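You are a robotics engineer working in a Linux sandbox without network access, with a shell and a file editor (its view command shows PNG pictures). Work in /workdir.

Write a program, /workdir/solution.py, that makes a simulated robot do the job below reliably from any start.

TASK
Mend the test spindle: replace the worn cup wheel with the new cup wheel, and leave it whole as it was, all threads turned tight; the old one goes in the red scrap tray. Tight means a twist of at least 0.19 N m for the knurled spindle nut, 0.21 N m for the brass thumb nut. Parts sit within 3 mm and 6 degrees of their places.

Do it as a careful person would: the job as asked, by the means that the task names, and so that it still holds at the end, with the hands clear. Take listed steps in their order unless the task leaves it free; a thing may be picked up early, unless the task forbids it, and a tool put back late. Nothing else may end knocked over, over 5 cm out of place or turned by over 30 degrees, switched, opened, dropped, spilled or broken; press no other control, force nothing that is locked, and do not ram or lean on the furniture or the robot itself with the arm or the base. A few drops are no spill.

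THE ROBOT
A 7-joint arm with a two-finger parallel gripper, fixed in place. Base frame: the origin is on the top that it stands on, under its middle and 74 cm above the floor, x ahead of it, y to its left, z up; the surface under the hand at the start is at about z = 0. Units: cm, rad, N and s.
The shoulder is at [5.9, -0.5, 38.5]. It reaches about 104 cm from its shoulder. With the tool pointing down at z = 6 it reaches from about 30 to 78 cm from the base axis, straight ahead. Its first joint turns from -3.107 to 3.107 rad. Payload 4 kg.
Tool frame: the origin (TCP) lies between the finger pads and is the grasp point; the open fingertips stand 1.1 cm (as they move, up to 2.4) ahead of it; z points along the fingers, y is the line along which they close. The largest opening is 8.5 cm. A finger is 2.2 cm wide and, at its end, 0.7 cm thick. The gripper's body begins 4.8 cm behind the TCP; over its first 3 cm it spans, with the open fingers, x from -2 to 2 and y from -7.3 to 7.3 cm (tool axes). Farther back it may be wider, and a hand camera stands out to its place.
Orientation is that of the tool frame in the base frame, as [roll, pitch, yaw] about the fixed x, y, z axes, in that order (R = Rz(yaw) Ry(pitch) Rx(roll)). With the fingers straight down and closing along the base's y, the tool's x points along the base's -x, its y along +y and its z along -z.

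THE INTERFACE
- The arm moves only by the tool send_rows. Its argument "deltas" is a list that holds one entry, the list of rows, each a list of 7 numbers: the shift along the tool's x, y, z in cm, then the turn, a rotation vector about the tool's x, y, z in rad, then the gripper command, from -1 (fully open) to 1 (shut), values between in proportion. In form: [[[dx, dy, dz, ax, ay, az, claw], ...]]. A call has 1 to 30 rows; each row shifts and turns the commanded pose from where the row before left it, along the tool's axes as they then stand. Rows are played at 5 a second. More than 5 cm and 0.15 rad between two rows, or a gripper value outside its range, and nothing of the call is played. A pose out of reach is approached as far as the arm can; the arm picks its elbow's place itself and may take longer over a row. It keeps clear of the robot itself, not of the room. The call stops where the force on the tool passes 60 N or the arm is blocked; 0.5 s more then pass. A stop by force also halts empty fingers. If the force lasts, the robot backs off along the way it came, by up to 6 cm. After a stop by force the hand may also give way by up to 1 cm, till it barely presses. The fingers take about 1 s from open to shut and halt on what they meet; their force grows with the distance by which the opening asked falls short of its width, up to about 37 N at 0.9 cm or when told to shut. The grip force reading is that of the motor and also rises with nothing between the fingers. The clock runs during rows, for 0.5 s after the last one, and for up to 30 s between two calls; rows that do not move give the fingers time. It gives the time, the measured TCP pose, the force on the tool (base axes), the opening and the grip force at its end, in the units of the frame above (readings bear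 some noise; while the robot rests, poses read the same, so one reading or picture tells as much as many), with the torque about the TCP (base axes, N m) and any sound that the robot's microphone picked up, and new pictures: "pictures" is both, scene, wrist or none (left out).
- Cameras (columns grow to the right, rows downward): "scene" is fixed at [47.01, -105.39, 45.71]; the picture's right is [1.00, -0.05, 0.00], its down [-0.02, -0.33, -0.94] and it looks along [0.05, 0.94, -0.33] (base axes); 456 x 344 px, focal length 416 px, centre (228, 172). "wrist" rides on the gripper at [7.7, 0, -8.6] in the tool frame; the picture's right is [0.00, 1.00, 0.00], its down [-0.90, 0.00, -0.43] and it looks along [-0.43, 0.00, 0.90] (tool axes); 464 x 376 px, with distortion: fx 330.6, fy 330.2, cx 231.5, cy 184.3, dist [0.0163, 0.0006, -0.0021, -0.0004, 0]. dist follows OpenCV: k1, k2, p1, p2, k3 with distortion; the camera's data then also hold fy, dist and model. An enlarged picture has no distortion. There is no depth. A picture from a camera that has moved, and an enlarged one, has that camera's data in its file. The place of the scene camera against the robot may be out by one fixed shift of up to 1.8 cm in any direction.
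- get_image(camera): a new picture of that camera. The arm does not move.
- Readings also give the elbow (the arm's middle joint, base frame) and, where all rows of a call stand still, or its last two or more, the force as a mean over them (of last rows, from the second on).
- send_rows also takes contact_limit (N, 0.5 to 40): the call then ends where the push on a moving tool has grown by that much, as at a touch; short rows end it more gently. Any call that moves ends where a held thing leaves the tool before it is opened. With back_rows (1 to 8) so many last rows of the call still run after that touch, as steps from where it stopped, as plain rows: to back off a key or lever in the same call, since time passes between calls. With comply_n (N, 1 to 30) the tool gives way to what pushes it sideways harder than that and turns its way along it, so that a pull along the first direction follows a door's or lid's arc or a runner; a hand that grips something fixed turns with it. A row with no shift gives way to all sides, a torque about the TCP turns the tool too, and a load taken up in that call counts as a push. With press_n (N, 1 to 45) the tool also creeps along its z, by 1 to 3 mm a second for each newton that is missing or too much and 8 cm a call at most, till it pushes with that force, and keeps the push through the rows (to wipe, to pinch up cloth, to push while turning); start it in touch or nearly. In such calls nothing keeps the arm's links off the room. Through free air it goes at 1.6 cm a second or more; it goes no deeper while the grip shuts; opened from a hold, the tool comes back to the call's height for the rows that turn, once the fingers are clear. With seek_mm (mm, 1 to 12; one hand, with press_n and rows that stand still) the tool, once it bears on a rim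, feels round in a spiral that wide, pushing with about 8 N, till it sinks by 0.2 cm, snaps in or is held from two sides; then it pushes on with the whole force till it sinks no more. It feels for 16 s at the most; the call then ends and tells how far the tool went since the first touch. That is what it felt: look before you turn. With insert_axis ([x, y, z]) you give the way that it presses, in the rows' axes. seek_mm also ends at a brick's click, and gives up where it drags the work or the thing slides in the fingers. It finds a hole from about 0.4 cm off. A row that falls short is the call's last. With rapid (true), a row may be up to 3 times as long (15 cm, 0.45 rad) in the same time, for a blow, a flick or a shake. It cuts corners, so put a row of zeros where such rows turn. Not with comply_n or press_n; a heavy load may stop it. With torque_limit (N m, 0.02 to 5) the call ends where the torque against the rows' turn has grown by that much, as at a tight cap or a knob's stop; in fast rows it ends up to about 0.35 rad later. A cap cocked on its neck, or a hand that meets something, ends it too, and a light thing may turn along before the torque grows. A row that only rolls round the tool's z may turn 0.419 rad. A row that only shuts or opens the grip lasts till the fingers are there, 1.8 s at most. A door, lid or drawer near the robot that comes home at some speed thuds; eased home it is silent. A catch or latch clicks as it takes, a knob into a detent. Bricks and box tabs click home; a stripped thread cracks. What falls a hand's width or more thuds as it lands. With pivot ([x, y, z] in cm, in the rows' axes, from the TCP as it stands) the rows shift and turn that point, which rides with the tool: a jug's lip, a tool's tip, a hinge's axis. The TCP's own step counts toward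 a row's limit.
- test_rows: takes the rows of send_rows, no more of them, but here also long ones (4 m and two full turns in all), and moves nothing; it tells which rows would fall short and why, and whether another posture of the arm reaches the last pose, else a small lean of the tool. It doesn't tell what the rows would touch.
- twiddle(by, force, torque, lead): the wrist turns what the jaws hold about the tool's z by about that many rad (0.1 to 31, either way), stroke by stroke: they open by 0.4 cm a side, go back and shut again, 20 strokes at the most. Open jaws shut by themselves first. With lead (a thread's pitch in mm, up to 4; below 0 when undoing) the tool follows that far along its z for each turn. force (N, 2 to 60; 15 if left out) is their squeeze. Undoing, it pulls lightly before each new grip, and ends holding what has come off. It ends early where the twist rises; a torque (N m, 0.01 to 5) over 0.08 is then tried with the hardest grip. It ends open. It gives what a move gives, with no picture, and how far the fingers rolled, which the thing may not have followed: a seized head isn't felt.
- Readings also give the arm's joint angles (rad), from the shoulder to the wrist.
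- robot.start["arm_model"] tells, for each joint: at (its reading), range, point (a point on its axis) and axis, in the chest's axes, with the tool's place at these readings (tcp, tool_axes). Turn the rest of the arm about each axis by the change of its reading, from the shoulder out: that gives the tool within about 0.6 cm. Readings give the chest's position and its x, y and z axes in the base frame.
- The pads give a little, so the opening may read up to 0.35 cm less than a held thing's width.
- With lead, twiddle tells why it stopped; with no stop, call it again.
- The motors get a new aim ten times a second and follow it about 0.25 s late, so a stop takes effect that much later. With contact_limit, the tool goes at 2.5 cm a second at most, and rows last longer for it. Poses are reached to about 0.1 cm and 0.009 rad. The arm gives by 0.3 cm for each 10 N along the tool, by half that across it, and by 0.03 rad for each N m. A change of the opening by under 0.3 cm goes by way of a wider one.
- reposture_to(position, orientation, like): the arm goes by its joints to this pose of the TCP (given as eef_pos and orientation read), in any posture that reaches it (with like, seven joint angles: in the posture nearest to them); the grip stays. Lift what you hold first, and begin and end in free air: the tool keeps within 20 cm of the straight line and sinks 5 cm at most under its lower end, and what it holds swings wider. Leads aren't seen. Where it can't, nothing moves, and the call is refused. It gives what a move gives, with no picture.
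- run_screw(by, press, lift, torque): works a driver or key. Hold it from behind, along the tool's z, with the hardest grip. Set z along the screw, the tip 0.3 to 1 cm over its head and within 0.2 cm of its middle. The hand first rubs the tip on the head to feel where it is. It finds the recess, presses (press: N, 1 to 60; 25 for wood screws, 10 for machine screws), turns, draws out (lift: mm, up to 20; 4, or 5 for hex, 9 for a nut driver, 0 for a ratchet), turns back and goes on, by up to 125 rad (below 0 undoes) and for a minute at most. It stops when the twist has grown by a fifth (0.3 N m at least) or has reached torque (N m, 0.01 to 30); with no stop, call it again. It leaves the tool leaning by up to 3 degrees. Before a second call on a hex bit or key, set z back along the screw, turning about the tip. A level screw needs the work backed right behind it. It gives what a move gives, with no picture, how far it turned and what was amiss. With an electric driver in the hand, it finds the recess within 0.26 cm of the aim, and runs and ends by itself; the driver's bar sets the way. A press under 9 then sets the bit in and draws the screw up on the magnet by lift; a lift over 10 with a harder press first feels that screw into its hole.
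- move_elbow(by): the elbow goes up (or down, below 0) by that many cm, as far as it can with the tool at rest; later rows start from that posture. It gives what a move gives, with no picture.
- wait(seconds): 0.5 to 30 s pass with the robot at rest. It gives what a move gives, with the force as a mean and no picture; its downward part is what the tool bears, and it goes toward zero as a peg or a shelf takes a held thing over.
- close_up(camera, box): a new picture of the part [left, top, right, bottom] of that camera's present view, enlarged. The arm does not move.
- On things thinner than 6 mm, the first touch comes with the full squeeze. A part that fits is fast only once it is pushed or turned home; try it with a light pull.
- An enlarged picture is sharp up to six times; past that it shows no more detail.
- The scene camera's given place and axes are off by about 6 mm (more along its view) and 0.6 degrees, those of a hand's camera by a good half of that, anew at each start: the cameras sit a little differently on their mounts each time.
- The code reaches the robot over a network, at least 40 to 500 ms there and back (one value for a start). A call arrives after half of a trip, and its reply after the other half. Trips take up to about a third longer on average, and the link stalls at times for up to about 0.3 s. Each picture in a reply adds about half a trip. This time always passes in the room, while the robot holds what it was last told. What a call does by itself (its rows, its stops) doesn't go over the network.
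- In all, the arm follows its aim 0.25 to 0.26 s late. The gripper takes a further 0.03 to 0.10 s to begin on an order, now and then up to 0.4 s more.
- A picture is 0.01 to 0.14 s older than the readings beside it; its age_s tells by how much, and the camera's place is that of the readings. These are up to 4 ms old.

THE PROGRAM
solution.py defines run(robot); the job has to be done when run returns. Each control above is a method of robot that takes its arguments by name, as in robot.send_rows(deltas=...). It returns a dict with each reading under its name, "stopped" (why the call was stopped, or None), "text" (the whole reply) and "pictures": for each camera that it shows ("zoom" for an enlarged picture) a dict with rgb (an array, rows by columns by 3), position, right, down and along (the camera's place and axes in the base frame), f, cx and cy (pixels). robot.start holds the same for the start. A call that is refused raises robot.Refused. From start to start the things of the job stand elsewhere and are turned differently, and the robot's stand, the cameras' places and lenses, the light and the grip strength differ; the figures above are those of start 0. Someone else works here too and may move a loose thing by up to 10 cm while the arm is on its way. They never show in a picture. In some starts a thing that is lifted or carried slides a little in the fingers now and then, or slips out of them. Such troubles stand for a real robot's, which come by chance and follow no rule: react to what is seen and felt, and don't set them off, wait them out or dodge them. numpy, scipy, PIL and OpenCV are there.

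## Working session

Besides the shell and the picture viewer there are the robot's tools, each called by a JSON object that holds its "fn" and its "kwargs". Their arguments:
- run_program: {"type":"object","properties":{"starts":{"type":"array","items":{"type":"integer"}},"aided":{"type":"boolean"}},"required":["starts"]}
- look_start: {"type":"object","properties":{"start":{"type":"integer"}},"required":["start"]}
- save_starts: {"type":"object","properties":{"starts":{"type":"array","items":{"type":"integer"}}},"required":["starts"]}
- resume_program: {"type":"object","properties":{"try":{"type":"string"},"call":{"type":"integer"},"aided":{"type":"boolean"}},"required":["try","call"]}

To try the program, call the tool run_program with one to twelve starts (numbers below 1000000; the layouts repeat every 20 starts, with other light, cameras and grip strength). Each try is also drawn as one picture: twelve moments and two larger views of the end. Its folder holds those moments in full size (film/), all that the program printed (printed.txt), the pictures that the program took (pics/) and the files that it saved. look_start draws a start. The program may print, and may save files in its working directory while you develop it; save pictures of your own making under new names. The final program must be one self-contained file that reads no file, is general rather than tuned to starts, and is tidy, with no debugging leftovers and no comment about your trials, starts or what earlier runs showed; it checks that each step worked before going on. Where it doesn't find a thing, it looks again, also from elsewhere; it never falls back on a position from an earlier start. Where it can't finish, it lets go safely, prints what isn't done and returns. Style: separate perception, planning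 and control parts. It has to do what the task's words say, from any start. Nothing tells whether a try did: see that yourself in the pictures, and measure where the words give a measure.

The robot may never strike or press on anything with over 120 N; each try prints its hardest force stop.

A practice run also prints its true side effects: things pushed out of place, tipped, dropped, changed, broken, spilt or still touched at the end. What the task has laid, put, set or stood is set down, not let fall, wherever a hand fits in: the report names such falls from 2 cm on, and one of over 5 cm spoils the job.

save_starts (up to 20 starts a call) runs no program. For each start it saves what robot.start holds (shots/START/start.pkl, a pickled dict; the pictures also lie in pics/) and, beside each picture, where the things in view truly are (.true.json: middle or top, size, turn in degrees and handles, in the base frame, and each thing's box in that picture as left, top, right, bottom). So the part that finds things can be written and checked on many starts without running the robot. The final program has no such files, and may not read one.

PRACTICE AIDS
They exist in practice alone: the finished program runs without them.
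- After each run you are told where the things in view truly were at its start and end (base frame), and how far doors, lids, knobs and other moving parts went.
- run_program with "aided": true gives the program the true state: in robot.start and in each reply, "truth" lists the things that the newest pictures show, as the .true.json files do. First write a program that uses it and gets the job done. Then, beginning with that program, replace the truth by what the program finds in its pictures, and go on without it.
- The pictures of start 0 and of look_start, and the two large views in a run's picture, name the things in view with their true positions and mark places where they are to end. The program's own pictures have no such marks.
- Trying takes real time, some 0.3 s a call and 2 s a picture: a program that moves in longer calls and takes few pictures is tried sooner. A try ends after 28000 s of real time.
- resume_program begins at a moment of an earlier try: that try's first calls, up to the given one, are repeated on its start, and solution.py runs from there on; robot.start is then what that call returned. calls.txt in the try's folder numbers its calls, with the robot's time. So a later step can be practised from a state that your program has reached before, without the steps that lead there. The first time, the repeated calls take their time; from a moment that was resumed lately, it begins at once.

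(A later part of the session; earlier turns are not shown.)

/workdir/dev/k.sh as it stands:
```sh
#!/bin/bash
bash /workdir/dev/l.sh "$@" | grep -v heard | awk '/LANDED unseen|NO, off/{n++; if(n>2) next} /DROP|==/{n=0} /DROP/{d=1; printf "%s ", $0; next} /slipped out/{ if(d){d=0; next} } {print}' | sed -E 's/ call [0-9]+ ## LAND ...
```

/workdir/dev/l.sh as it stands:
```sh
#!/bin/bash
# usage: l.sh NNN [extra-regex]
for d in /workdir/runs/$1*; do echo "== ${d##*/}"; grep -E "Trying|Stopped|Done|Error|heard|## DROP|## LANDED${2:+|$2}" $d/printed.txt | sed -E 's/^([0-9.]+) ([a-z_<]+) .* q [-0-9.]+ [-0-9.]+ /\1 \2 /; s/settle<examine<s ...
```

{"fn": "run_program", "kwargs": {"starts": [2,11,17], "aided": true}}

```text
start 2: the program ran to its end; ended at 605 s after 263 calls; force stops 0; side effects: none; picture: runs/028_start2/film.png
truly, at the start (base frame, cm): new cup wheel middle [75.2, 31.2, 2.0], turned -159.0 degrees; wheel flange middle [48.0, 26.9, 8.5], turned 180.0 degrees; wheel hood middle [48.0, 25.4, 10.5], turned 180.0 degrees; knurled spindle nut middle [48.0, 26.9, 10.9], turned 180.0 degrees; brass thumb nut middle [39.8, 26.9, 13.9], turned 180.0 degrees; worn cup wheel middle [48.0, 26.9, 8.0], turned 180.0 degrees; scrap top [12.0, 25.4, 0.4], turned 180.0 degrees; welded test plate middle [22.0, 47.9, 0.7], turned -176.0 degrees; red scrap tray middle [12.0, 25.4, 1.5], turned 180.0 degrees
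truly, at the end (base frame, cm): new cup wheel middle [75.2, 31.2, 2.0], turned -159.0 degrees; wheel flange middle [48.0, 26.9, 8.5], turned 180.0 degrees; wheel hood middle [36.3, 50.9, 5.2], turned 29.0 degrees; knurled spindle nut middle [30.4, 38.0, 1.7], turned 81.0 degrees; brass thumb nut middle [29.5, 30.0, 0.9], turned 63.0 degrees; worn cup wheel middle [48.0, 26.9, 8.0], turned 180.0 degrees; scrap top [12.0, 25.4, 0.4], turned 180.0 degrees; welded test plate middle [22.0, 47.9, 0.7], turned -176.0 degrees; red scrap tray middle [12.0, 25.4, 1.5], turned 180.0 degrees

start 11: the program ran to its end; ended at 532 s after 242 calls; force stops 0; side effects: none; picture: runs/028_start11/film.png
truly, at the start (base frame, cm): new cup wheel middle [81.4, 18.4, 2.0], turned 81.0 degrees; wheel flange middle [53.0, 21.9, 8.5], turned 180.0 degrees; wheel hood middle [53.0, 20.4, 10.5], turned 180.0 degrees; knurled spindle nut middle [53.0, 21.9, 10.9], turned 180.0 degrees; brass thumb nut middle [44.8, 21.9, 13.9], turned 180.0 degrees; worn cup wheel middle [53.0, 21.9, 8.0], turned 180.0 degrees; scrap top [17.0, 20.4, 0.4], turned 180.0 degrees
truly, at the end (base frame, cm): new cup wheel middle [81.4, 18.4, 2.0], turned 81.0 degrees; wheel flange middle [53.0, 21.9, 8.5], turned 180.0 degrees; wheel hood middle [40.7, 46.9, 5.2], turned 28.0 degrees; knurled spindle nut middle [42.5, 37.6, 1.7], turned 157.0 degrees; brass thumb nut middle [34.5, 25.6, 0.9], turned -172.0 degrees; worn cup wheel middle [53.0, 21.9, 8.0], turned 180.0 degrees; scrap top [17.0, 20.4, 0.4], turned 180.0 degrees; welded test plate middle [27.0, 42.9, 0.7], turned -176.0 degrees; red scrap tray middle [17.0, 20.4, 1.5], turned 180.0 degrees

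start 17: the program ran to its end; ended at 548 s after 245 calls; force stops 0; side effects: none; picture: runs/028_start17/film.png
truly, at the start (base frame, cm): new cup wheel middle [13.6, 28.1, 2.0], turned 34.0 degrees; wheel flange middle [39.0, -6.3, 8.5], turned -45.0 degrees; wheel hood middle [40.0, -5.2, 10.5], turned -45.0 degrees; knurled spindle nut middle [39.0, -6.3, 10.9], turned -45.0 degrees; brass thumb nut middle [44.8, -12.1, 13.9], turned -45.0 degrees; worn cup wheel middle [39.0, -6.3, 8.0], turned -45.0 degrees; scrap top [65.5, -30.7, 0.4], turned -45.0 degrees; welded test plate middle [42.5, -39.5, 0.7], turned -41.0 degrees; red scrap tray middle [65.5, -30.7, 1.5], turned -45.0 degrees
truly, at the end (base frame, cm): new cup wheel middle [13.6, 28.1, 2.0], turned 34.0 degrees; wheel hood middle [44.6, -29.0, 5.2], turned 136.0 degrees; knurled spindle nut middle [32.0, -38.1, 1.1], turned -110.0 degrees; worn cup wheel middle [39.0, -6.3, 8.0], turned -45.0 degrees; scrap top [65.5, -30.7, 0.4], turned -45.0 degrees; welded test plate middle [42.5, -39.5, 0.7], turned -41.0 degrees; red scrap tray middle [65.5, -30.7, 1.5], turned -45.0 degrees
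```

```bash
cd /workdir; bash dev/k.sh 028 "locate.*hood"
```

```text
== 028_start11
 #121 confirm confirm<locate<set_down<park<_cpark<take_off wheel hood 0.95 [53.43 39.92 0.05] tilt 0.1 head 28.7
DROP knurled spindle nut local [ 2.5 -3.2 13.7] call 177  #209 confirm confirm<locate<set_down<park<_cpark<viewpoin wheel hood 0.93 [41.43 45.58 0.01] tilt 0.3 head 28.6
LANDED 3 knurled spindle nut [ 10.4 -15.7 1.7] tilt 90 NO, off 17
LANDED 4 knurled spindle nut [ 10.4 -15.7 1.7] tilt 90 NO, off 15
Stopped: the knurled spindle nut is nowhere to be seen.
== 028_start17
 #123 confirm confirm<locate<set_down<park<_cpark<take_off wheel hood 0.93 [ 28.66 -29.51 0.04] tilt 0.1 head 135.6
DROP knurled spindle nut local [ 6.9 -7.6 11.2] call 185  #221 confirm confirm<locate<set_down<park<_cpark<viewpoin wheel hood 0.93 [ 45.62 -27.94 0.04] tilt 0.3 head 135.6
LANDED 3 knurled spindle nut [ 8.1 -16.5 1.1] tilt 0 err [ 0. -0. -0.] 0
Done
== 028_start2
 #128 confirm confirm<locate<set_down<park<_cpark<take_off wheel hood 0.94 [49.12 44.39 0.08] tilt 0.3 head 28.5
DROP knurled spindle nut local [ 3.3 -4. 13.9] call 191  #223 confirm confirm<locate<set_down<park<_cpark<viewpoin wheel hood 0.94 [37.07 49.58 0.03] tilt 0.1 head 28.5
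LANDED 3 knurled spindle nut [ 7. -9.6 1.1] tilt 180 err [ 0.1 -0.1 0. ] 179
LANDED 4 knurled spindle nut [ 17.7 -11.1 1.7] tilt 90 NO, off 19
LANDED 5 knurled spindle nut [ 17.7 -11.1 1.7] tilt 90 err [ 0.1 -0. 0.1] 90
Done
```

```bash
cd /workdir && ls && ls dev src && wc -l src/* && cat dev/build.py
```

```text
dev
pics
runs
shots
solution.py
src
start0
dev:
a.png
aided1.py
b.png
build.py
data.py
drops.py
e.py
ed.py
k.sh
l.sh
lib0.py
m.py
mk_over.py
mont.py
mounts.pkl
over
p.sh
pt.py
s.sh
s1.py
scene0.png
scene1.png
show.sh
src_v1
src_v2
src_v3
t1.py
t10.py
t11.py
t12.py
t13.py
t14.py
t15.py
t16.py
t17.py
t18.py
t19.py
t2.py
t20.py
t3.py
t4.py
t5.py
t6.py
t7.py
t8.py
t9.py
tab.py
tail.py
wrist0.png
wrist1.png
x_drop.py
x_elbow.py
x_hand.py
x_hood.py
x_shoot.py
x_under.py

src:
00_head.py
10_shapes.py
15_parts.py
20_view.py
25_eyes.py
30_plan.py
40_arm.py
50_hand.py
60_job.py
  224 src/00_head.py
  112 src/10_shapes.py
   92 src/15_parts.py
  241 src/20_view.py
  187 src/25_eyes.py
  308 src/30_plan.py
  111 src/40_arm.py
  335 src/50_hand.py
  133 src/60_job.py
 1743 total
import sys,glob,re
src=''.join(open(f).read() for f in sorted(glob.glob('/workdir/src/*.py')))
if 'final' in sys.argv: src=re.sub(r'(?m)^ *trace\(.*\n','',src)
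else:
    src+=open('/workdir/dev/tail.py').read()
    for f in sys.argv[1:]: src+=open(f).read()
    src+='\n\n_run = run\n\n\ndef run(robot):\n    try:\n        _run(_Count(robot))\n    except Exception:\n        import traceback\n        print(traceback.format_exc())\n    print(" " * 3000)\n'
open('/workdir/solution.py','w').write(src); compile(src,'s','exec'); print(len(src.split('\n')),'lines')
```

```bash
cd /workdir && cat src/00_head.py src/10_shapes.py src/15_parts.py
```

```text
"""Change the cup wheel of the test spindle.

The spindle is stripped (brass nut, hood, knurled nut, flange, worn wheel), the
worn wheel is laid in the scrap tray, and all is built up again round the new
wheel. Units: cm, rad, N and N m. The file has four parts: geometry,
perception, planning and control; the job itself comes last.
"""
from collections import namedtuple
from contextlib import suppress
from functools import cached_property, partial
from itertools import chain, islice

import cv2
import numpy as np
from scipy.ndimage import maximum_filter1d
from scipy.optimize import least_squares
from scipy.spatial import KDTree
from scipy.spatial.transform import Rotation


class Failure(Exception):
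    """A step that could not be done."""


# =============================================================================
# Geometry: poses and the shapes of the parts
# =============================================================================

UP = np.array([0.0, 0.0, 1.0])


def turn(rotvec):
    return Rotation.from_rotvec(rotvec).as_matrix()


def rotvec_of(rot):
    return Rotation.from_matrix(rot).as_rotvec()


def wrap(angle):
    return (angle + np.pi) % (2 * np.pi) - np.pi


def unit(heading):
    return np.array([np.cos(heading), np.sin(heading), 0.0])


def at(point, z):
    return np.array([point[0], point[1], z], float)


def flat_distance(a, b):
    return float(np.hypot(a[0] - b[0], a[1] - b[1]))


def swing(a, b):
    """The least rotation that takes direction a to direction b."""
    axis = np.cross(a, b)
    size = np.linalg.norm(axis)
    if size < 1e-9:
        return np.eye(3) if a @ b > 0 else turn([np.pi, 0, 0])
    return turn(axis / size * np.arctan2(size, a @ b))


def pointing_down(heading, lean=0.0):
    """Tool axes with x along the heading; a lean tips the fingers that way."""
    x = unit(heading)
    return np.c_[x, np.cross(-UP, x), -UP] @ turn([0, lean, 0])


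class Pose:
    """A rigid placement: position p and rotation matrix rot."""

    def __init__(self, p, rot=None):
        self.p = np.array(p, float)
        self.rot = np.eye(3) if rot is None else np.array(rot, float)

    def __mul__(self, other):
        return Pose(self.apply(other.p), self.rot @ other.rot)

    def apply(self, points):
        return np.asarray(points, float) @ self.rot.T + self.p

    def inverse(self):
        return Pose(-self.rot.T @ self.p, self.rot.T)

    def shifted(self, by):
        return Pose(self.p + by, self.rot)

    def at_height(self, z):
        return Pose(at(self.p, z), self.rot)

    def nudged(self, step):
        """Shifted by step[:3] and turned by step[3:], both in its own axes."""
        return self * Pose(step[:3], turn(step[3:]))

    def turned(self, rot, pivot):
        """Turned about a point; both are given in the outer frame."""
        return Pose(pivot + rot @ (self.p - pivot), rot @ self.rot)

    def spun(self, angle):
        """Turned about its own z."""
        return Pose(self.p, self.rot @ turn(UP * angle))

    def levelled(self):
        return Pose(self.p, swing(self.axis, UP) @ self.rot)

    @property
    def axis(self):
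        return self.rot[:, 2]

    @property
    def tilt(self):
        return float(np.arccos(np.clip(self.rot[2, 2], -1, 1)))

    @property
    def heading(self):
        return float(np.arctan2(self.rot[1, 0], self.rot[0, 0]))


def ring(radius, z, count, centre=(0.0, 0.0), arc=(0.0, 2 * np.pi)):
    """Points and tangents along a level circle or arc."""
    a = arc[0] + (np.arange(count) + 0.5) / count * (arc[1] - arc[0])
    points = np.c_[centre[0] + radius * np.cos(a), centre[1] + radius * np.sin(a), np.full(count, z)]
    return points, np.c_[-np.sin(a), np.cos(a), np.zeros(count)]


def segment(a, b, count):
    """Points and tangents along a straight edge."""
    a, b = np.array(a, float), np.array(b, float)
    share = (np.arange(count)[:, None] + 0.5) / count
    return a + share * (b - a), np.tile((b - a) / np.linalg.norm(b - a), (count, 1))


def flanks(radius, z0, z1, eye):
    """The two lines along which an eye sees an upright cylinder end."""
    away, bearing = np.hypot(eye[0], eye[1]), np.arctan2(eye[1], eye[0])
    count = min(int(8 * (z1 - z0) / radius * away / np.linalg.norm(eye)) + 1, 10)
    feet = [radius * unit(bearing + side * np.arccos(radius / away)) for side in (-1, 1) if radius < away]
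    return [segment(at(foot, z0), at(foot, z1), count) for foot in feet]


def lattice(xs, ys, zs):
    return np.stack(np.meshgrid(xs, ys, zs), axis=-1).reshape(-1, 3).astype(float)


class Shape:
    """A solid with its origin in the middle of its foot; skin holds points on its surface."""

    radius, height, skin = 0.0, 0.0, None
    repeat = 0.0  # the turn about its axis after which it looks the same
    steepest = np.pi  # the greatest tilt at which it is looked for

    def curves(self, eye):
        raise NotImplementedError

    def contains(self, points):
        raise NotImplementedError

    @property
    def middle(self):
        return UP * self.height / 2

    @cached_property
    def tree(self):
        return KDTree(self.skin)

    def attitudes(self, tipped, grain=0.7):
        """Axes that it may lie with, level or else tipped about its x, in steps of some grain cm at its rim."""
        step = grain / (min(self.radius, 4.0) if tipped else self.radius)
        tilts = np.linspace(0, np.pi, 2 * round(np.pi / 2 / step) + 1)
        tilts = np.r_[tilts[1:-1], -tilts[1:-1] if self.repeat else []] if tipped else tilts[[0, -1]]
        return [turn(UP * heading) @ turn([tilt, 0, 0]) for tilt in tilts[abs(tilts) <= self.steepest]
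                for heading in np.linspace(0, 2 * np.pi if tipped else self.repeat, endpoint=False,
                                           num=int(max(self.repeat, 2 * np.pi * np.sin(tilt)) / step) + 1)]

    def hides(self, points, eye):
        sight = eye - points
        sight /= np.linalg.norm(sight, axis=1, keepdims=True)
        span = np.hypot(2 * self.radius, self.height)
        start = np.maximum(((self.middle - points) * sight).sum(axis=1) - span / 2, 0)
        steps = start + np.geomspace(0.12, span, 24)[:, None]
        return self.contains(points + steps[..., None] * sight).any(axis=0)

    def edges(self, eye):
        """Points and tangents of the edges that an eye at this place sees."""
        points, tangents = (np.vstack(c) for c in zip(*self.curves(eye)))
        seen = ~self.hides(points, eye)
        return points[seen], tangents[seen]

    def lowest(self, pose):
        return float(pose.apply(self.skin)[:, 2].min())

    def resting(self, point, rot):
        """The pose with these axes whose middle is over the point and whose lowest edge is level with it."""
        pose = Pose(point - rot @ self.middle, rot)
        return pose.shifted(UP * (point[2] - self.lowest(pose)))


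class Turned(Shape):
    """A solid of revolution, given by its section as (radius, height) corners."""

    GRAIN = 0.01

    def __init__(self, section, marks=()):
        self.section = np.array(section, float)
        self.radius, self.height = self.section.max(axis=0)
        self.rings = [ring(r, z, int(16 + 40 * r / self.radius)) for r, z in [*section, *marks] if r > 0]
        outline = np.vstack([np.linspace(a, b, int(np.linalg.norm(b - a) / 0.8) + 1, endpoint=False)
                             for a, b in zip(self.section, np.roll(self.section, -1, axis=0))])
        self.skin = np.vstack([ring(r, z, int(9 * r) + 4)[0] for r, z in outline])
        corners = np.round(self.section / self.GRAIN).astype(np.int32) + [0, 4]
        filled = cv2.fillPoly(np.zeros(corners.max(axis=0)[::-1] + 5, np.uint8), [corners], 1)
        self.filled = cv2.erode(filled, np.ones((5, 5), np.uint8)).astype(bool)

    def curves(self, eye):
        walls = [(r, z0, z1) for (r, z0), (r1, z1) in zip(self.section, self.section[1:]) if r == r1 > 0 and z1 > z0]
        return self.rings + [line for wall in walls for line in flanks(*wall, eye)]

    def contains(self, points):
        row = np.clip(points[..., 2] / self.GRAIN + 4.5, 0, self.filled.shape[0] - 1)
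        column = np.minimum(np.hypot(points[..., 0], points[..., 1]) / self.GRAIN + 0.5, self.filled.shape[1] - 1)
        return self.filled[row.astype(int), column.astype(int)]


class Hood(Shape):
    """The guard: a cut disc with two holed tabs along x, a skirt and a knob."""

    DISC, FLAT, TOP, PLATE = 6.1, -3.05, 7.7, 0.3
    TAB_END, TAB_SIDE, HOLE, HOLE_AT = 9.5, 1.3, 0.5, 8.2
    radius, height, repeat = 9.6, 10.3, 2 * np.pi

    def __init__(self):
        r, top, side, end = self.DISC, self.TOP, self.TAB_SIDE, self.TAB_END
        self.knob = Turned([(0, top), (1.2, top), (1.2, 10.05), (0.95, 10.3), (0, 10.3)])
        root, cut = np.arcsin(side / r), np.arcsin(self.FLAT / r)
        corner = r * np.cos(cut)
        self.outline = [ring(r, top, 44, arc=(root, np.pi - root)), ring(r, top, 5, arc=(cut, -root)),
                        ring(r, top, 5, arc=(np.pi + root, np.pi - cut)), ring(r, 0.0, 24, arc=(cut, np.pi - cut))]
        for way in (-1, 1):
            self.outline.append(segment((way * corner, self.FLAT, 0), (way * corner, self.FLAT, top), 8))
            for z in (top, top - self.PLATE):
                self.outline += [segment((0, self.FLAT, z), (way * corner, self.FLAT, z), 12),
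                                 ring(self.HOLE, z, 16, centre=(way * self.HOLE_AT, 0)),
                                 segment((way * end, -side, z), (way * end, side, z), 8),
                                 segment((way * r, -side, z), (way * end, -side, z), 10),
                                 segment((way * r, side, z), (way * end, side, z), 10)]
        plate = lattice(np.linspace(-end, end, 21), np.linspace(self.FLAT, r, 12), [top])
        skirt = [ring(r, z, 28, arc=(cut, np.pi - cut))[0] for z in np.linspace(0, top, 8)]
        self.skin = np.vstack([plate[self.covers(*plate.T[:2], 0.1)], *skirt, self.knob.skin])

    def curves(self, eye):
        return self.outline + flanks(self.DISC, 0, self.TOP, eye) + self.knob.curves(eye)

    def covers(self, x, y, margin=0.0):
        disc = (np.hypot(x, y) < self.DISC + margin) & (y > self.FLAT - margin)
        return disc | (abs(x) < self.TAB_END + margin) & (abs(y) < self.TAB_SIDE + margin)

    def contains(self, points):
        x, y, z = np.moveaxis(points, -1, 0)
        plate = self.covers(x, y, -0.03) & (z > self.TOP - self.PLATE)
        body = (np.hypot(x, y) < self.DISC - 0.03) & (y > self.FLAT + 0.02) & (z > 0)
        return (plate | body) & (z < self.TOP) | self.knob.contains(points)


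class Tray(Shape):
    """A square tray with thin walls."""

    INNER, FLOOR = 8.2, 0.4
    radius, height, repeat, steepest = 8.5, 3.0, np.pi / 2, 0.0

    def __init__(self):
        self.outline = [segment(at(half * unit(a) - 7 * unit(a + np.pi / 2), z),
                                at(half * unit(a) + 7 * unit(a + np.pi / 2), z), 20)
                        for a in np.arange(4) * np.pi / 2
                        for half, z in ((self.radius, self.height), (self.radius, 0), (self.INNER, self.FLOOR))]
        walls = lattice(*[np.linspace(-self.radius, self.radius, 24)] * 2, np.linspace(0, self.height, 3))
        self.skin = walls[abs(walls).max(axis=1) > self.INNER]

    def curves(self, eye):
        return self.outline

    def contains(self, points):
        out, z = abs(points[..., :2]).max(axis=-1), points[..., 2]
        return (out < self.radius - 0.02) & (z > 0) & (z < np.where(out > self.INNER + 0.02, self.height, self.FLOOR))


class Fixture(Shape):
    """The spindle's body: a block on a foot plate, with the shaft between two posts."""

    SHAFT_TOP, STUD_TOP, TOP = 11.65, 14.65, 5.0
    radius, height = 12.0, TOP

    def __init__(self):
        pins = [ring(radius, z, 8, centre=(x, 0))[0] for radius, x, top in
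                ((0.6, 0, self.SHAFT_TOP), (0.9, -Hood.HOLE_AT, self.STUD_TOP), (0.9, Hood.HOLE_AT, self.STUD_TOP))
                for z in np.linspace(self.TOP, top, 12)]
        self.skin = np.vstack([lattice(np.linspace(-10, 10, 26), np.linspace(-6.5, 6.5, 17), [self.TOP]), *pins,
                               lattice(np.linspace(-12.5, 12.5, 28), np.linspace(-7.3, 7.3, 17), [0.8]),
                               ring(2.0, self.TOP + 1, 16)[0]])

    def contains(self, points):
        return (abs(points) < [9.9, 6.4, self.TOP - 0.3]).all(axis=-1)


class Stand(Shape):
    """The plate that the arm is bolted to, in the base frame; it juts out over the bench."""

    NEAR, FAR, UNDER, TOP = (-9.0, -12.5), (12.0, 22.0), 7.0, 10.0
    skin = lattice(*np.linspace(NEAR, FAR, 40).T, [TOP])

    def clearance(self, points):
        return np.linalg.norm(points[..., :2] - np.clip(points[..., :2], self.NEAR, self.FAR), axis=-1)

    def contains(self, points):
        return (self.clearance(points) == 0) & (points[..., 2] > self.UNDER)

    def hides(self, points, eye):
        shares = [(z - points[:, 2:]) / (eye[2] - points[:, 2:]) for z in (self.UNDER, self.TOP)]
        return np.any([(self.clearance(points + share * (eye - points)) < 0.3) & (share[:, 0] > 0)
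                       for share in shares], axis=0)


STAND_SHAPE = Stand()
FIXTURE_SHAPE = Fixture()
HOOD_SHAPE = Hood()
TRAY_SHAPE = Tray()
BRASS_SHAPE = Turned([(0.45, 0), (0.9, 0), (0.9, 0.55), (1.4, 0.55), (1.4, 1.79), (1.34, 1.85), (0.51, 1.85),
                      (0.45, 1.79)])
KNURLED_SHAPE = Turned([(0.65, 0), (1.15, 0), (1.15, 0.56), (1.8, 0.56), (1.8, 2.09), (1.74, 2.15), (0.71, 2.15),
                        (0.65, 2.09)])
FLANGE_SHAPE = Turned([(0.66, 0), (2.06, 0), (2.1, 0.54), (2.04, 0.6), (1.3, 0.6), (1.3, 2.54), (1.24, 2.6),
                       (0.72, 2.6), (0.66, 2.54)])
WHEEL_SHAPE = Turned([(0.67, 0), (5, 0), (5, 3.94), (4.94, 4), (3.88, 4), (3.84, 3.94), (3.84, 1.2), (0.67, 1.2)],
                     marks=[(3.13, 1.2)])


class Thing:
    """Something that can be recognised; pose is where it was last seen or felt."""

    perches = (0.0,)  # the heights at which it is looked for
    leeway = (0.5, 0.5, 0, 0, 0, 0.1)  # by how much a rough sighting may be out, along and about x, y and z

    def __init__(self, name, shape, tint=None, pose=None):
        self.name, self.shape, self.tint, self.pose = name, shape, tint, pose
        self.lost = False

    @property
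    def middle(self):
        return self.pose.apply(self.shape.middle)


Pinch = namedtuple("Pinch", "out height width leans")
Thread = namedtuple("Thread", "pitch length twist")


class Part(Thing):
    """A part of the spindle.

    seat is the place of its foot in the spindle's frame, and pin_top the height
    of its foot as it meets the pin that it slips over. pinches tells where the
    fingers can take it, and how far from its axis they may lean there.
    """

    perches = (0.0, 5.0, 11.0)
    leeway = (0.5, 0.5, 0.5, 0.2, 0.2, 0.2)

    def __init__(self, name, shape, tint, seat, pin_top, pinches, thread=None):
        super().__init__(name, shape, tint)
        self.seat, self.pin_top, self.pinches, self.thread = Pose(seat), pin_top, pinches, thread
        self.pinch = pinches[0]

    @property
    def opening(self):
        return self.pinch.width + 1.5

    @property
    def headroom(self):
        """How high it is carried over other things; held by a thin wall, it may droop."""
        return 1.6 if self.pinch.width > 1 else 4.0


class Station:
    """The things of the job. The spindle's frame has x toward the brass nut and y toward its back."""

    def __init__(self):
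        shaft, stud, rim = Fixture.SHAFT_TOP, Fixture.STUD_TOP, [Pinch(4.35, 2.6, 1.36, (0, 0.8))]
        self.fixture = Thing("spindle", FIXTURE_SHAPE)
        self.tray = Thing("scrap tray", TRAY_SHAPE, "red")
        self.worn = Part("worn cup wheel", WHEEL_SHAPE, "grey or blue", (0, 0, 6.0), shaft, rim)
        self.new = Part("new cup wheel", WHEEL_SHAPE, "grey or blue", (0, 0, 6.0), shaft, rim)
        self.flange = Part("wheel flange", FLANGE_SHAPE, "grey", (0, 0, 7.2), shaft,
                           [Pinch(0, 1.8, 2.6, (0, 1.6)), Pinch(0, 0.3, 4.2, (1.2, 4))])
        self.knurled = Part("knurled spindle nut", KNURLED_SHAPE, "black", (0, 0, 9.8), shaft,
                            [Pinch(0, 1.4, 3.55, (0, 4))], Thread(0.175, 1.1, 0.19))
        self.hood = Part("wheel hood", HOOD_SHAPE, "yellow", (0, 0, 5.3), stud - Hood.TOP + Hood.PLATE,
                         [Pinch(0, 9.0, 2.4, (0, 1.15)), Pinch(5.9, 1.0, 0.55, (2.5, 4))])
        self.brass = Part("brass thumb nut", BRASS_SHAPE, "yellow or glaring", (Hood.HOLE_AT, 0, 13.0), stud,
                          [Pinch(0, 1.3, 2.78, (0, 4))], Thread(0.125, 0.8, 0.21))
        self.things = [Thing("robot's stand", STAND_SHAPE, pose=Pose(np.zeros(3))), self.fixture, self.tray,
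                       self.worn, self.new, self.flange, self.knurled, self.hood, self.brass]

    @property
    def frame(self):
        return self.fixture.pose

    def seat(self, part):
        return self.frame * part.seat

    def others(self, thing):
        return [other for other in self.things if other is not thing and other.pose is not None]

    def over_seat(self, part):
        return flat_distance(part.pose.p, self.seat(part).p) < 1.3 and part.pose.tilt < 0.3

    def on_pin(self, part):
        return self.over_seat(part) and part.pose.p[2] < part.pin_top

    def seated(self, part):
        off = self.seat(part).inverse() * part.pose
        top = UP * part.pinch.height
        square = not part.shape.repeat or abs(off.heading) < 0.1
        return np.linalg.norm(off.apply(top) - top) < 0.3 and off.tilt < 0.1 and square

    def in_tray(self, part):
        off = self.tray.pose.inverse() * part.pose
        return abs(off.apply(part.shape.middle)[:2]).max() < 4 and off.apply(part.shape.skin)[:, 2].max() < 5.4
```

```bash
cd /workdir && cat src/20_view.py src/25_eyes.py
```

```text
# =============================================================================
# Perception: fitting the shapes to pictures
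# =============================================================================

# Colours, as log ratios against the table: red to green, blue to green, brightness.
TINTS = {
    "table": lambda red, blue, light: (abs(red) < 0.06) & (abs(blue + 0.03) < 0.1) & (light > -0.9),
    "yellow": lambda red, blue, light: (red > -0.1) & (blue < -0.22),
    "yellow or glaring": lambda red, blue, light: (red > -0.2) & ((blue < -0.2) | (light > 0.12)),
    "red": lambda red, blue, light: (red > 0.24) & (blue > -0.12),
    "grey": lambda red, blue, light: (red > -0.2) & (blue - red > 0.06) & (blue < 0.35),
    "black": lambda red, blue, light: (abs(red) < 0.2) & (light < -0.25),
    "grey or blue": lambda red, blue, light: blue - red > 0.08,
}

Sighting = namedtuple("Sighting", "score pose")
NO_SIGHTING = Sighting(0.0, None)


def tones(rgb):
    red, green, blue = np.moveaxis(np.log(cv2.GaussianBlur(np.float32(rgb), (0, 0), 1.0) + 8), -1, 0)
    return np.dstack([red - green, blue - green, green])


def table_tone(rgb):
    """The commonest of the bright colours in a picture of the bench."""
    tone = tones(rgb).reshape(-1, 3)
    tone = tone[tone[:, 2] > np.percentile(tone[:, 2], 85) - 0.4]
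    mode = np.median(tone, axis=0)
    for width in (0.08, 0.05, 0.04):
        off = np.linalg.norm(tone[:, :2] - mode[:2], axis=1)
        mode = np.median(tone[off < off.min() + width], axis=0)
    return mode


def fingertip_reach(gap):
    """How far the fingertips stand ahead of the TCP at this opening."""
    return 2.4 - 0.093 * (max(gap, 1.0) / 2 - 0.5) ** 2


def edge_merit(contrast):
    return contrast ** 2 / (contrast ** 2 + 0.07 ** 2)


def step_across(gx, gy, nx, ny):
    """The step in log colour across a normal, counted only where the edge runs square to it."""
    across, along = (np.sqrt(np.einsum("...i,...i", g, g) / 3) for g in (gx * nx + gy * ny, gy * nx - gx * ny))
    return np.maximum(across - 1.5 * along, 0)


class View:
    """One picture with its camera, its colours and gradients, and the fingers masked out."""

    BEARINGS = 12

    def __init__(self, picture, table, mount=np.zeros(6), tool=None, gap=None):
        self.rgb = np.asarray(picture["rgb"], np.float32)
        self.focal = np.array([picture["f"], picture.get("fy", picture["f"])])
        self.centre = np.array([picture["cx"], picture["cy"]])
        self.dist = np.array(picture.get("dist", np.zeros(5)), float)
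        axes = np.c_[picture["right"], picture["down"], picture["along"]]
        self.stated = Pose(picture["position"], Rotation.from_matrix(axes).as_matrix())
        self.camera = self.stated.nudged(mount)
        self.tool, self.table = tool, table
        self.clear = np.zeros(self.rgb.shape[:2], np.uint8)
        self.clear[3:-3, 3:-3] = 1
        if tool is not None:
            self._mask_fingers(gap)
        smooth = cv2.GaussianBlur(np.log(self.rgb + 20), (0, 0), 1.0)
        self.gradients = [cv2.Sobel(smooth, cv2.CV_32F, *order, scale=0.44) * self.clear[..., None]
                          for order in ((1, 0), (0, 1))]
        self._maps = {}

    def _mask_fingers(self, gap):
        tip, inner = fingertip_reach(gap), gap / 2
        pad = [(1.15, inner, tip), (1.15, inner + 0.9, tip), (1.2, inner, tip - 3.8), (1.2, inner + 2.0, tip - 3.8),
               (0.9, inner + 1.6, tip - 1.0)]
        link = [(1.5, inner, tip - 3.7), (1.5, inner + 2.0, tip - 3.7), (1.5, inner + 4.2, tip - 6.3),
                (2.0, inner, tip - 7.5), (2.0, inner + 3.5, tip - 7.5)]
        for side in (-1, 1):
            for block in (pad, link):
                corners = [(face * x, side * y, z) for x, y, z in block for face in (-1, 1)]
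                self._blank(self.clear, self.tool.apply(corners))

    def _blank(self, mask, points):
        cv2.fillConvexPoly(mask, cv2.convexHull(np.int32(np.clip(self.project(points), -9999, 9999))), 0)

    def project(self, points, camera=None):
        camera = camera or self.camera
        local = (np.asarray(points) - camera.p) @ camera.rot
        xy = local[..., :2] / np.maximum(local[..., 2:], 0.5)
        if self.dist.any():
            k1, k2, p1, p2, _ = self.dist
            x, y = xy[..., 0], xy[..., 1]
            r2 = np.minimum(x * x + y * y, 4.0)
            gain = 1 + k1 * r2 + k2 * r2 * r2
            xy = np.stack([x * gain + 2 * p1 * x * y + p2 * (r2 + 2 * x * x),
                           y * gain + 2 * p2 * x * y + p1 * (r2 + 2 * y * y)], axis=-1)
        return xy * self.focal + self.centre

    def on_plane(self, pixel, z):
        """Where the ray of a pixel meets the level plane at height z (lens distortion left out)."""
        ray = self.camera.rot @ np.r_[(np.asarray(pixel) - self.centre) / self.focal, 1.0]
        return self.camera.p + ray * (z - self.camera.p[2]) / min(ray[2], -1e-3)

    def scale(self, point):
        """Pixels to the centimetre at a point."""
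        return self.focal[0] / max((point - self.camera.p) @ self.camera.axis, 5.0)

    def shows(self, pixels):
        return self.sample(self.clear, pixels, cv2.INTER_NEAREST) > 0

    @staticmethod
    def sample(image, pixels, method=cv2.INTER_LINEAR):
        grid = np.asarray(pixels, np.float32).reshape(-1, pixels.shape[-2], 2)
        return cv2.remap(image, grid, None, method).reshape(pixels.shape[:-1] + image.shape[2:])

    def tinted(self, tint):
        """1 where the picture has this colour."""
        if tint not in self._maps:
            self._maps[tint] = TINTS[tint](*np.moveaxis(tones(self.rgb) - self.table, -1, 0)) * self.clear
        return self._maps[tint]

    def patches(self, tint, z, known=()):
        """(Area in square cm, middle) of each patch of a colour beside the known things, taken to lie at height z."""
        mask = self.tinted(tint).copy()
        for thing in known:
            self._blank(mask, thing.pose.apply(thing.shape.skin))
        if known:
            mask = cv2.morphologyEx(mask, cv2.MORPH_OPEN, np.ones((5, 5), np.uint8))
        count, _, stats, middles = cv2.connectedComponentsWithStats(mask)
        places = [self.on_plane(middle, z) for middle in middles]
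        return [(stats[i, cv2.CC_STAT_AREA] / self.scale(places[i]) ** 2, places[i]) for i in range(1, count)]

    def edge_maps(self, slack):
        """For each bearing of a normal, the merit of the best such edge within slack pixels."""
        if slack not in self._maps:
            disc = cv2.getStructuringElement(cv2.MORPH_ELLIPSE, (2 * slack + 1,) * 2)
            normals = [np.float32(unit(k * np.pi / self.BEARINGS)[:2]) for k in range(self.BEARINGS)]
            self._maps[slack] = [cv2.dilate(np.uint8(255 * edge_merit(step_across(*self.gradients, *normal))), disc)
                                 for normal in normals]
        return self._maps[slack]

    def trace(self, shape, pose, others=()):
        """The edges of a placed shape that this view shows: its own points, pixels, normals."""
        points, tangents = shape.edges(pose.inverse().apply(self.camera.p))
        pixels = self.project(pose.apply(points))
        along = self.project(pose.apply(points + 0.01 * tangents)) - pixels
        normals = along[:, ::-1] * [1, -1] / (np.linalg.norm(along, axis=1, keepdims=True) + 1e-12)
        keep = self.shows(pixels)
        for other in others:
            back = other.pose.inverse()
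            keep &= ~other.shape.hides((back * pose).apply(points), back.apply(self.camera.p))
        return points[keep], pixels[keep], normals[keep], keep.mean()

    def slide(self, thing, pose, reach, others=(), slack=0.06):
        """The best match of a thing's edges and colour, moved level by up to reach cm."""
        _, pixels, normals, share = self.trace(thing.shape, pose, others)
        if share < 0.3:
            return Sighting(0.0, pose)
        middle = pose.apply(thing.shape.skin.mean(axis=0))
        scale = self.scale(middle)
        half = min(int(reach * scale), 150)

        def around(image, pixel):
            return cv2.getRectSubPix(image, (2 * half + 1,) * 2, tuple(map(float, pixel)), patchType=cv2.CV_32F)

        maps = self.edge_maps(max(1, round(slack * scale)))
        bearings = np.round(np.arctan2(normals[:, 1], normals[:, 0]) / np.pi * self.BEARINGS).astype(int)
        edges = sum(around(maps[k % self.BEARINGS], pixel) for k, pixel in zip(bearings, pixels)) / (255 * len(pixels))
        skin = self.project(pose.apply(thing.shape.skin[::len(thing.shape.skin) // 50]))
        skin = skin[self.shows(skin)]
        colour = sum(around(self.tinted(thing.tint), pixel) for pixel in skin) / max(len(skin), 1)
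        score = edges * (0.5 + 0.5 * np.minimum(colour / 0.6, 1)) * min(1.0, 0.4 + share)
        row, column = np.unravel_index(score.argmax(), score.shape)
        pixel = self.project(middle)
        shift = self.on_plane(pixel + [column - half, row - half], middle[2]) - self.on_plane(pixel, middle[2])
        return Sighting(float(score.max()), pose.shifted(shift))

    def nearest_edges(self, pixels, normals, spread):
        """For each pixel, the offset along its normal to a close edge, and a weight from 0 to 1."""
        offsets = np.arange(-np.ceil(2.5 * spread) - 1, np.ceil(2.5 * spread) + 1.1, 0.5)
        line = pixels[:, None] + offsets[:, None] * normals[:, None]
        profile = step_across(*(self.sample(g, line) for g in self.gradients), *normals.T[..., None, None])
        left, middle, right = profile[:, :-2], profile[:, 1:-1], profile[:, 2:]
        peak = (middle > left) & (middle >= right)
        where = offsets[1:-1] + peak * 0.25 * (right - left) / np.maximum(2 * middle - left - right, 1e-6)
        merit = peak * edge_merit(middle) * np.exp(-0.5 * (where / spread) ** 2)
        best = np.arange(len(pixels)), merit.argmax(axis=1)
        return where[best], merit[best]


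def agreement(views, thing, pose, others, reach=0.0, slack=0.06):
    """The mean match of a placed thing in those of the pictures that should show it."""
    scores = [view.slide(thing, pose, reach, others, slack).score for view in views]
    return Sighting(sum(scores) / max(np.count_nonzero(scores), min(len(views), 2)), pose)


def refine(views, thing, pose, leeway, others=(), axes=np.eye(3), coarse=0.15):
    """Least squares pull of a thing's edges onto those of the pictures.

    leeway is how far the pose may be out, along and about the given axes;
    coarse is the first search width in cm.
    """
    leeway = np.array(leeway, float)
    free = np.flatnonzero(leeway)
    pivot = pose.apply(thing.shape.skin.mean(axis=0))
    x = np.zeros(6)

    def moved(step):
        return pose.turned(turn(axes @ step[3:]), pivot).shifted(axes @ step[:3])

    for spreads in ([coarse, coarse, 0.7 * coarse, 0.1], [0.07, 0.05, 0.05], [0.03, 0.02, 0.02]):
        tracks = []
        for view in views:
            points, pixels, normals, share = view.trace(thing.shape, moved(x), others)
            if share:
                slope = np.stack([((view.project(moved(x + probe).apply(points)) - pixels) * normals).sum(axis=1)
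                                  for probe in 1e-4 * np.eye(6)[free]], axis=1) / 1e-4
                tracks.append((view, points, normals, slope, view.scale(pivot)))
        for spread in spreads:
            matrix = np.diag(leeway[free] ** -2.0)
            pull = -matrix @ x[free]
            for view, points, normals, slope, scale in tracks:
                offsets, weights = view.nearest_edges(view.project(moved(x).apply(points)), normals,
                                                      max(spread * scale, 1.0))
                weights = weights / max(0.06 * scale, 1.5) ** 2
                matrix += slope.T @ (slope * weights[:, None])
                pull += slope.T @ (offsets * weights)
            x[free] += np.linalg.solve(matrix, pull)
    return agreement(views, thing, moved(x), others)


def ranked(sightings):
    return sorted(sightings, key=lambda sighting: -sighting.score)


def best(sightings):
    return max(sightings, key=lambda sighting: sighting.score, default=NO_SIGHTING)



def can_rest(shape, pose, others, slack=0.5):
    """Could the shape lie so, give or take slack cm in height: borne by something, and not inside anything?"""
    points = pose.apply(shape.skin)
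    lowest = points[:, 2].min()
    inside = any(other.shape.contains(other.pose.inverse().apply(points + slack * UP)).mean() > 0.04 for other in others)
    gaps = (other.shape.tree.query(other.pose.inverse().apply(points[::3]), distance_upper_bound=4)[0].min()
            for other in others)
    return lowest > -slack and not inside and any(gap < 0.8 + slack for gap in chain([lowest], gaps))


def sweep(view, thing, tipped, others):
    """Rough sightings of a thing at different places of a picture, the best first; its look-alikes are left out."""
    rows, columns = view.clear.shape
    shape, rots = thing.shape, thing.shape.attitudes(tipped, 1.5 if tipped else 0.7)
    slack = max(0.2, 0.06 * shape.radius * tipped)
    colour = cv2.boxFilter(np.float32(view.tinted(thing.tint)), -1, (96, 96), normalize=False)
    found = []
    for column, row, z in lattice(np.linspace(36, columns - 36, 7), np.linspace(36, rows - 36, 6), thing.perches):
        point = at(view.on_plane((column, row), z + shape.height / 2), z)
        scale = view.scale(point)
        if np.hypot(*point[:2]) < 120 and colour[int(row), int(column)] > (1.5 + 0.2 * shape.radius ** 2) * scale ** 2:
            found += ranked(view.slide(thing, shape.resting(point, rot), 38 / scale, (), slack) for rot in rots)[:2]
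    found = [sighting for sighting in found if can_rest(shape, sighting.pose, others, 2.0)]
    taken = [view.project(other.middle) for other in others
             if abs(other.shape.radius - shape.radius) < 0.8 and other.pose.p[2] < 1]
    for sighting in ranked(view.slide(thing, pose, 1.0, others, 0.75 * slack) for _, pose in ranked(found)[:60]):
        middle = sighting.pose.apply(shape.middle)
        pixel, apart = view.project(middle), 0.7 * shape.radius * view.scale(middle)
        if all(np.linalg.norm(pixel - other) > apart for other in taken):
            taken.append(pixel)
            yield sighting


def triangulate(views, thing, point, others):
    """How a thing lies that the first picture shows toward this point, from pictures taken at several places."""
    first, shape, found = views[0], thing.shape, []
    heights = np.arange(0, 1.3 * max(thing.perches) + 0.1, 0.8)

    def placed(toward, rot, levels, slack):
        rise = shape.resting(np.zeros(3), rot).apply(shape.middle)[2]
        poses = [shape.resting(at(first.on_plane(first.project(toward), z + rise), z), rot) for z in levels]
        return [pose for z, pose in zip(levels, poses) if z == 0 or can_rest(shape, pose, others, slack)]

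    def conviction(sighting):
        """Of poses that fit about as well, the one that explains more edges is the true one."""
        cells = first.trace(shape, sighting.pose)[1] // (0.3 * first.scale(point))
        return sighting.score * len(np.unique(cells, axis=0)) ** 0.25

    for tipped in (False, True):
        slack = max(0.15, 0.04 * shape.radius * tipped)
        rough = ranked(best(first.slide(thing, pose, 1.0 + 0.3 * shape.radius, others, slack)
                            for pose in placed(point, rot, thing.perches, 2.5)) for rot in shape.attitudes(tipped))
        deep = ranked(best(agreement(views, thing, pose, others, 2 * slack, 0.8 * slack)
                           for pose in placed(guess.apply(shape.middle), guess.rot, heights, 1.0))
                      for _, guess in rough[:10] if guess)
        fine = [refine(views, thing, pose, thing.leeway, others, coarse=1.35 * slack) for _, pose in deep[:6] if pose]
        found += [sighting for sighting in fine if sighting.score > 0.9 or can_rest(shape, sighting.pose, others)]
        if best(found).score > 0.9:
            break
    return max(found, key=conviction, default=NO_SIGHTING)


class Eyes:
    """The cameras, and what can be measured with them from where the arm stands."""

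    SURE = 0.6
    MOUNT_LEEWAY = (0.3, 0.3, 0.7, 0.006, 0.006, 0.006)

    def __init__(self, robot, arm, station):
        self.robot, self.arm, self.station = robot, arm, station
        first = robot.start["pictures"]["wrist"]
        self.lens = View(first, table_tone(first["rgb"]))
        self.on_tool = arm.tool.inverse() * self.lens.stated
        self.table, self.mount, self.marks = self.lens.table, np.zeros(6), []

    def scene(self):
        picture = self.robot.get_image(camera="scene")["pictures"]["scene"]
        return View(picture, table_tone(picture["rgb"]))

    def look(self, point=None, radius=0.0):
        """A picture from the hand, enlarged round the point if one is given."""
        box = None
        if point is not None:
            camera = (self.arm.tool * self.on_tool).nudged(self.mount)
            size = np.array(self.lens.clear.shape[::-1])
            half = size * max(radius * self.lens.focal[0] / np.linalg.norm(point - camera.p) / size[1], 1 / 12)
            if half[1] < 0.4 * size[1]:
                middle = np.clip(self.lens.project(point, camera), half, size - half)
                box = [int(edge) for edge in np.r_[middle - half, middle + half]]
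        if box:
            picture = self.robot.close_up(camera="wrist", box=box)["pictures"]["zoom"]
        else:
            picture = self.robot.get_image(camera="wrist")["pictures"]["wrist"]
        return View(picture, self.table, self.mount, self.arm.tool, self.arm.gap)

    def look_at(self, thing, pose):
        return self.look(pose.apply(thing.shape.middle), 1.3 * thing.shape.radius + 1.0)

    def balance(self, bare_points):
        """Learn the table's colour in the hand camera, from places known to be bare."""
        view = self.look()
        pixels = view.project(bare_points)
        pixels = pixels[view.shows(pixels)]
        self.table = table_tone(view.sample(view.rgb, pixels)[None] if len(pixels) > 50 else view.rgb)

    def spot_spindle(self):
        """Find the spindle by its hood, anywhere under the hand."""
        view, hood = self.look(), self.station.hood
        top = hood.seat.p[2] + Hood.TOP
        found = best(view.slide(hood, Pose(at(middle, hood.seat.p[2] + rise), turn(UP * heading)), 3.5, slack=0.25)
                     for area, middle in view.patches("yellow", top) if area > 60
                     for heading in np.radians(np.arange(0, 360, 4)) for rise in (-0.7, 0.7))
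        if found.score < self.SURE:
            return False
        self.station.fixture.pose = found.pose.at_height(0)
        return self.calibrate(hood, 1.5, view)

    def calibrate(self, part, reach, view=None):
        """Add a sight of a seated part, and solve for the spindle's frame and the camera's mount."""
        station = self.station
        seat = station.seat(part)
        view = view or self.look_at(part, seat)
        rough = best(view.slide(part, seat.shifted(UP * rise * reach), reach, slack=0.1 * reach)
                     for rise in (0, -0.5, 0.5, -1, 1))
        found = refine([view], part, rough.pose, (0.5, 0.5, 1, 0, 0, 0.1), coarse=0.2 * reach)
        if found.score < 0.75:
            return False
        points, pixels, _, _ = view.trace(part.shape, found.pose)
        self.marks.append((view, part.seat.apply(points[::4]), pixels[::4], 0.12 * view.scale(found.pose.p)))

        def frame_of(x):
            return station.frame.nudged([x[6], x[7], 0, 0, 0, x[8]])

        def misfit(x):
            misses = [(seen.project(frame_of(x).apply(marks), seen.stated.nudged(x[:6])) - spots) / blur
                      for seen, marks, spots, blur in self.marks]
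            return np.r_[np.vstack(misses).ravel(), x[:6] / self.MOUNT_LEEWAY]

        solved = least_squares(misfit, np.r_[self.mount, 0, 0, 0], loss="soft_l1", f_scale=0.3, x_scale="jac").x
        self.mount, station.fixture.pose = solved[:6], frame_of(solved)
        return True

    def confirm(self, thing, reach=1.0, leeway=(0.3, 0.3, 0.3, 0.05, 0.05, 0.1)):
        """Is the thing within reach cm of where it is thought to be? If so, its pose is renewed."""
        guess, others, leeway = thing.pose, self.station.others(thing), np.minimum(leeway, thing.leeway)
        view = self.look_at(thing, guess)
        rough = best(view.slide(thing, guess.spun(spin), reach, others, slack=0.12)
                     for spin in ((0, -0.07, 0.07) if thing.shape.repeat else (0,)))
        found = best(refine([view], thing, pose, leeway, others, self.arm.tool.rot if leeway[2] else np.eye(3))
                     for pose in (guess, rough.pose))
        trace("confirm", thing.name, found)
        if found.score > self.SURE:
            thing.pose = found.pose
        return found.score > self.SURE

    def candidates(self, thing, view):
        """Points at which a picture from the hand may show the thing, the likeliest first."""
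        shape, others = thing.shape, self.station.others(thing)
        found = list(sweep(view, thing, False, others))
        yield from (pose.apply(shape.middle) for score, pose in found if score > 0.85)
        if thing.pose:
            yield thing.middle
            strays = [middle for area, middle in view.patches(thing.tint, shape.height / 2, others)
                      if 0.5 < area / shape.radius ** 2 < 6]
            yield from sorted(strays, key=partial(flat_distance, thing.middle))[:4]
            found += sweep(view, thing, True, others)
            found.sort(key=lambda sighting: 0.005 * flat_distance(sighting.pose.p, thing.middle) - sighting.score)
        yield from (pose.apply(shape.middle) for score, pose in found if score > 0.55)

    def settle(self, thing, point, views):
        """Do these pictures agree on the thing? If so, its pose is renewed."""
        score, pose = triangulate(views, thing, point, self.station.others(thing))
        trace("settle", thing.name, Sighting(score, pose))
        if score < self.SURE + 0.06:
            return False
        if pose.tilt < 0.06:
            pose = pose.turned(swing(pose.axis, UP), pose.apply(thing.shape.middle))
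        lowest = thing.shape.lowest(pose)
        thing.pose, thing.lost = pose.shifted(-UP * lowest * (lowest < 0.3)), False
        return True

    def hints(self, thing):
        """The places at which the fixed camera seems to show the thing."""
        found = sweep(self.scene(), thing, False, self.station.others(thing))
        return [pose.p for score, pose in found if score > 0.75][:3]
```

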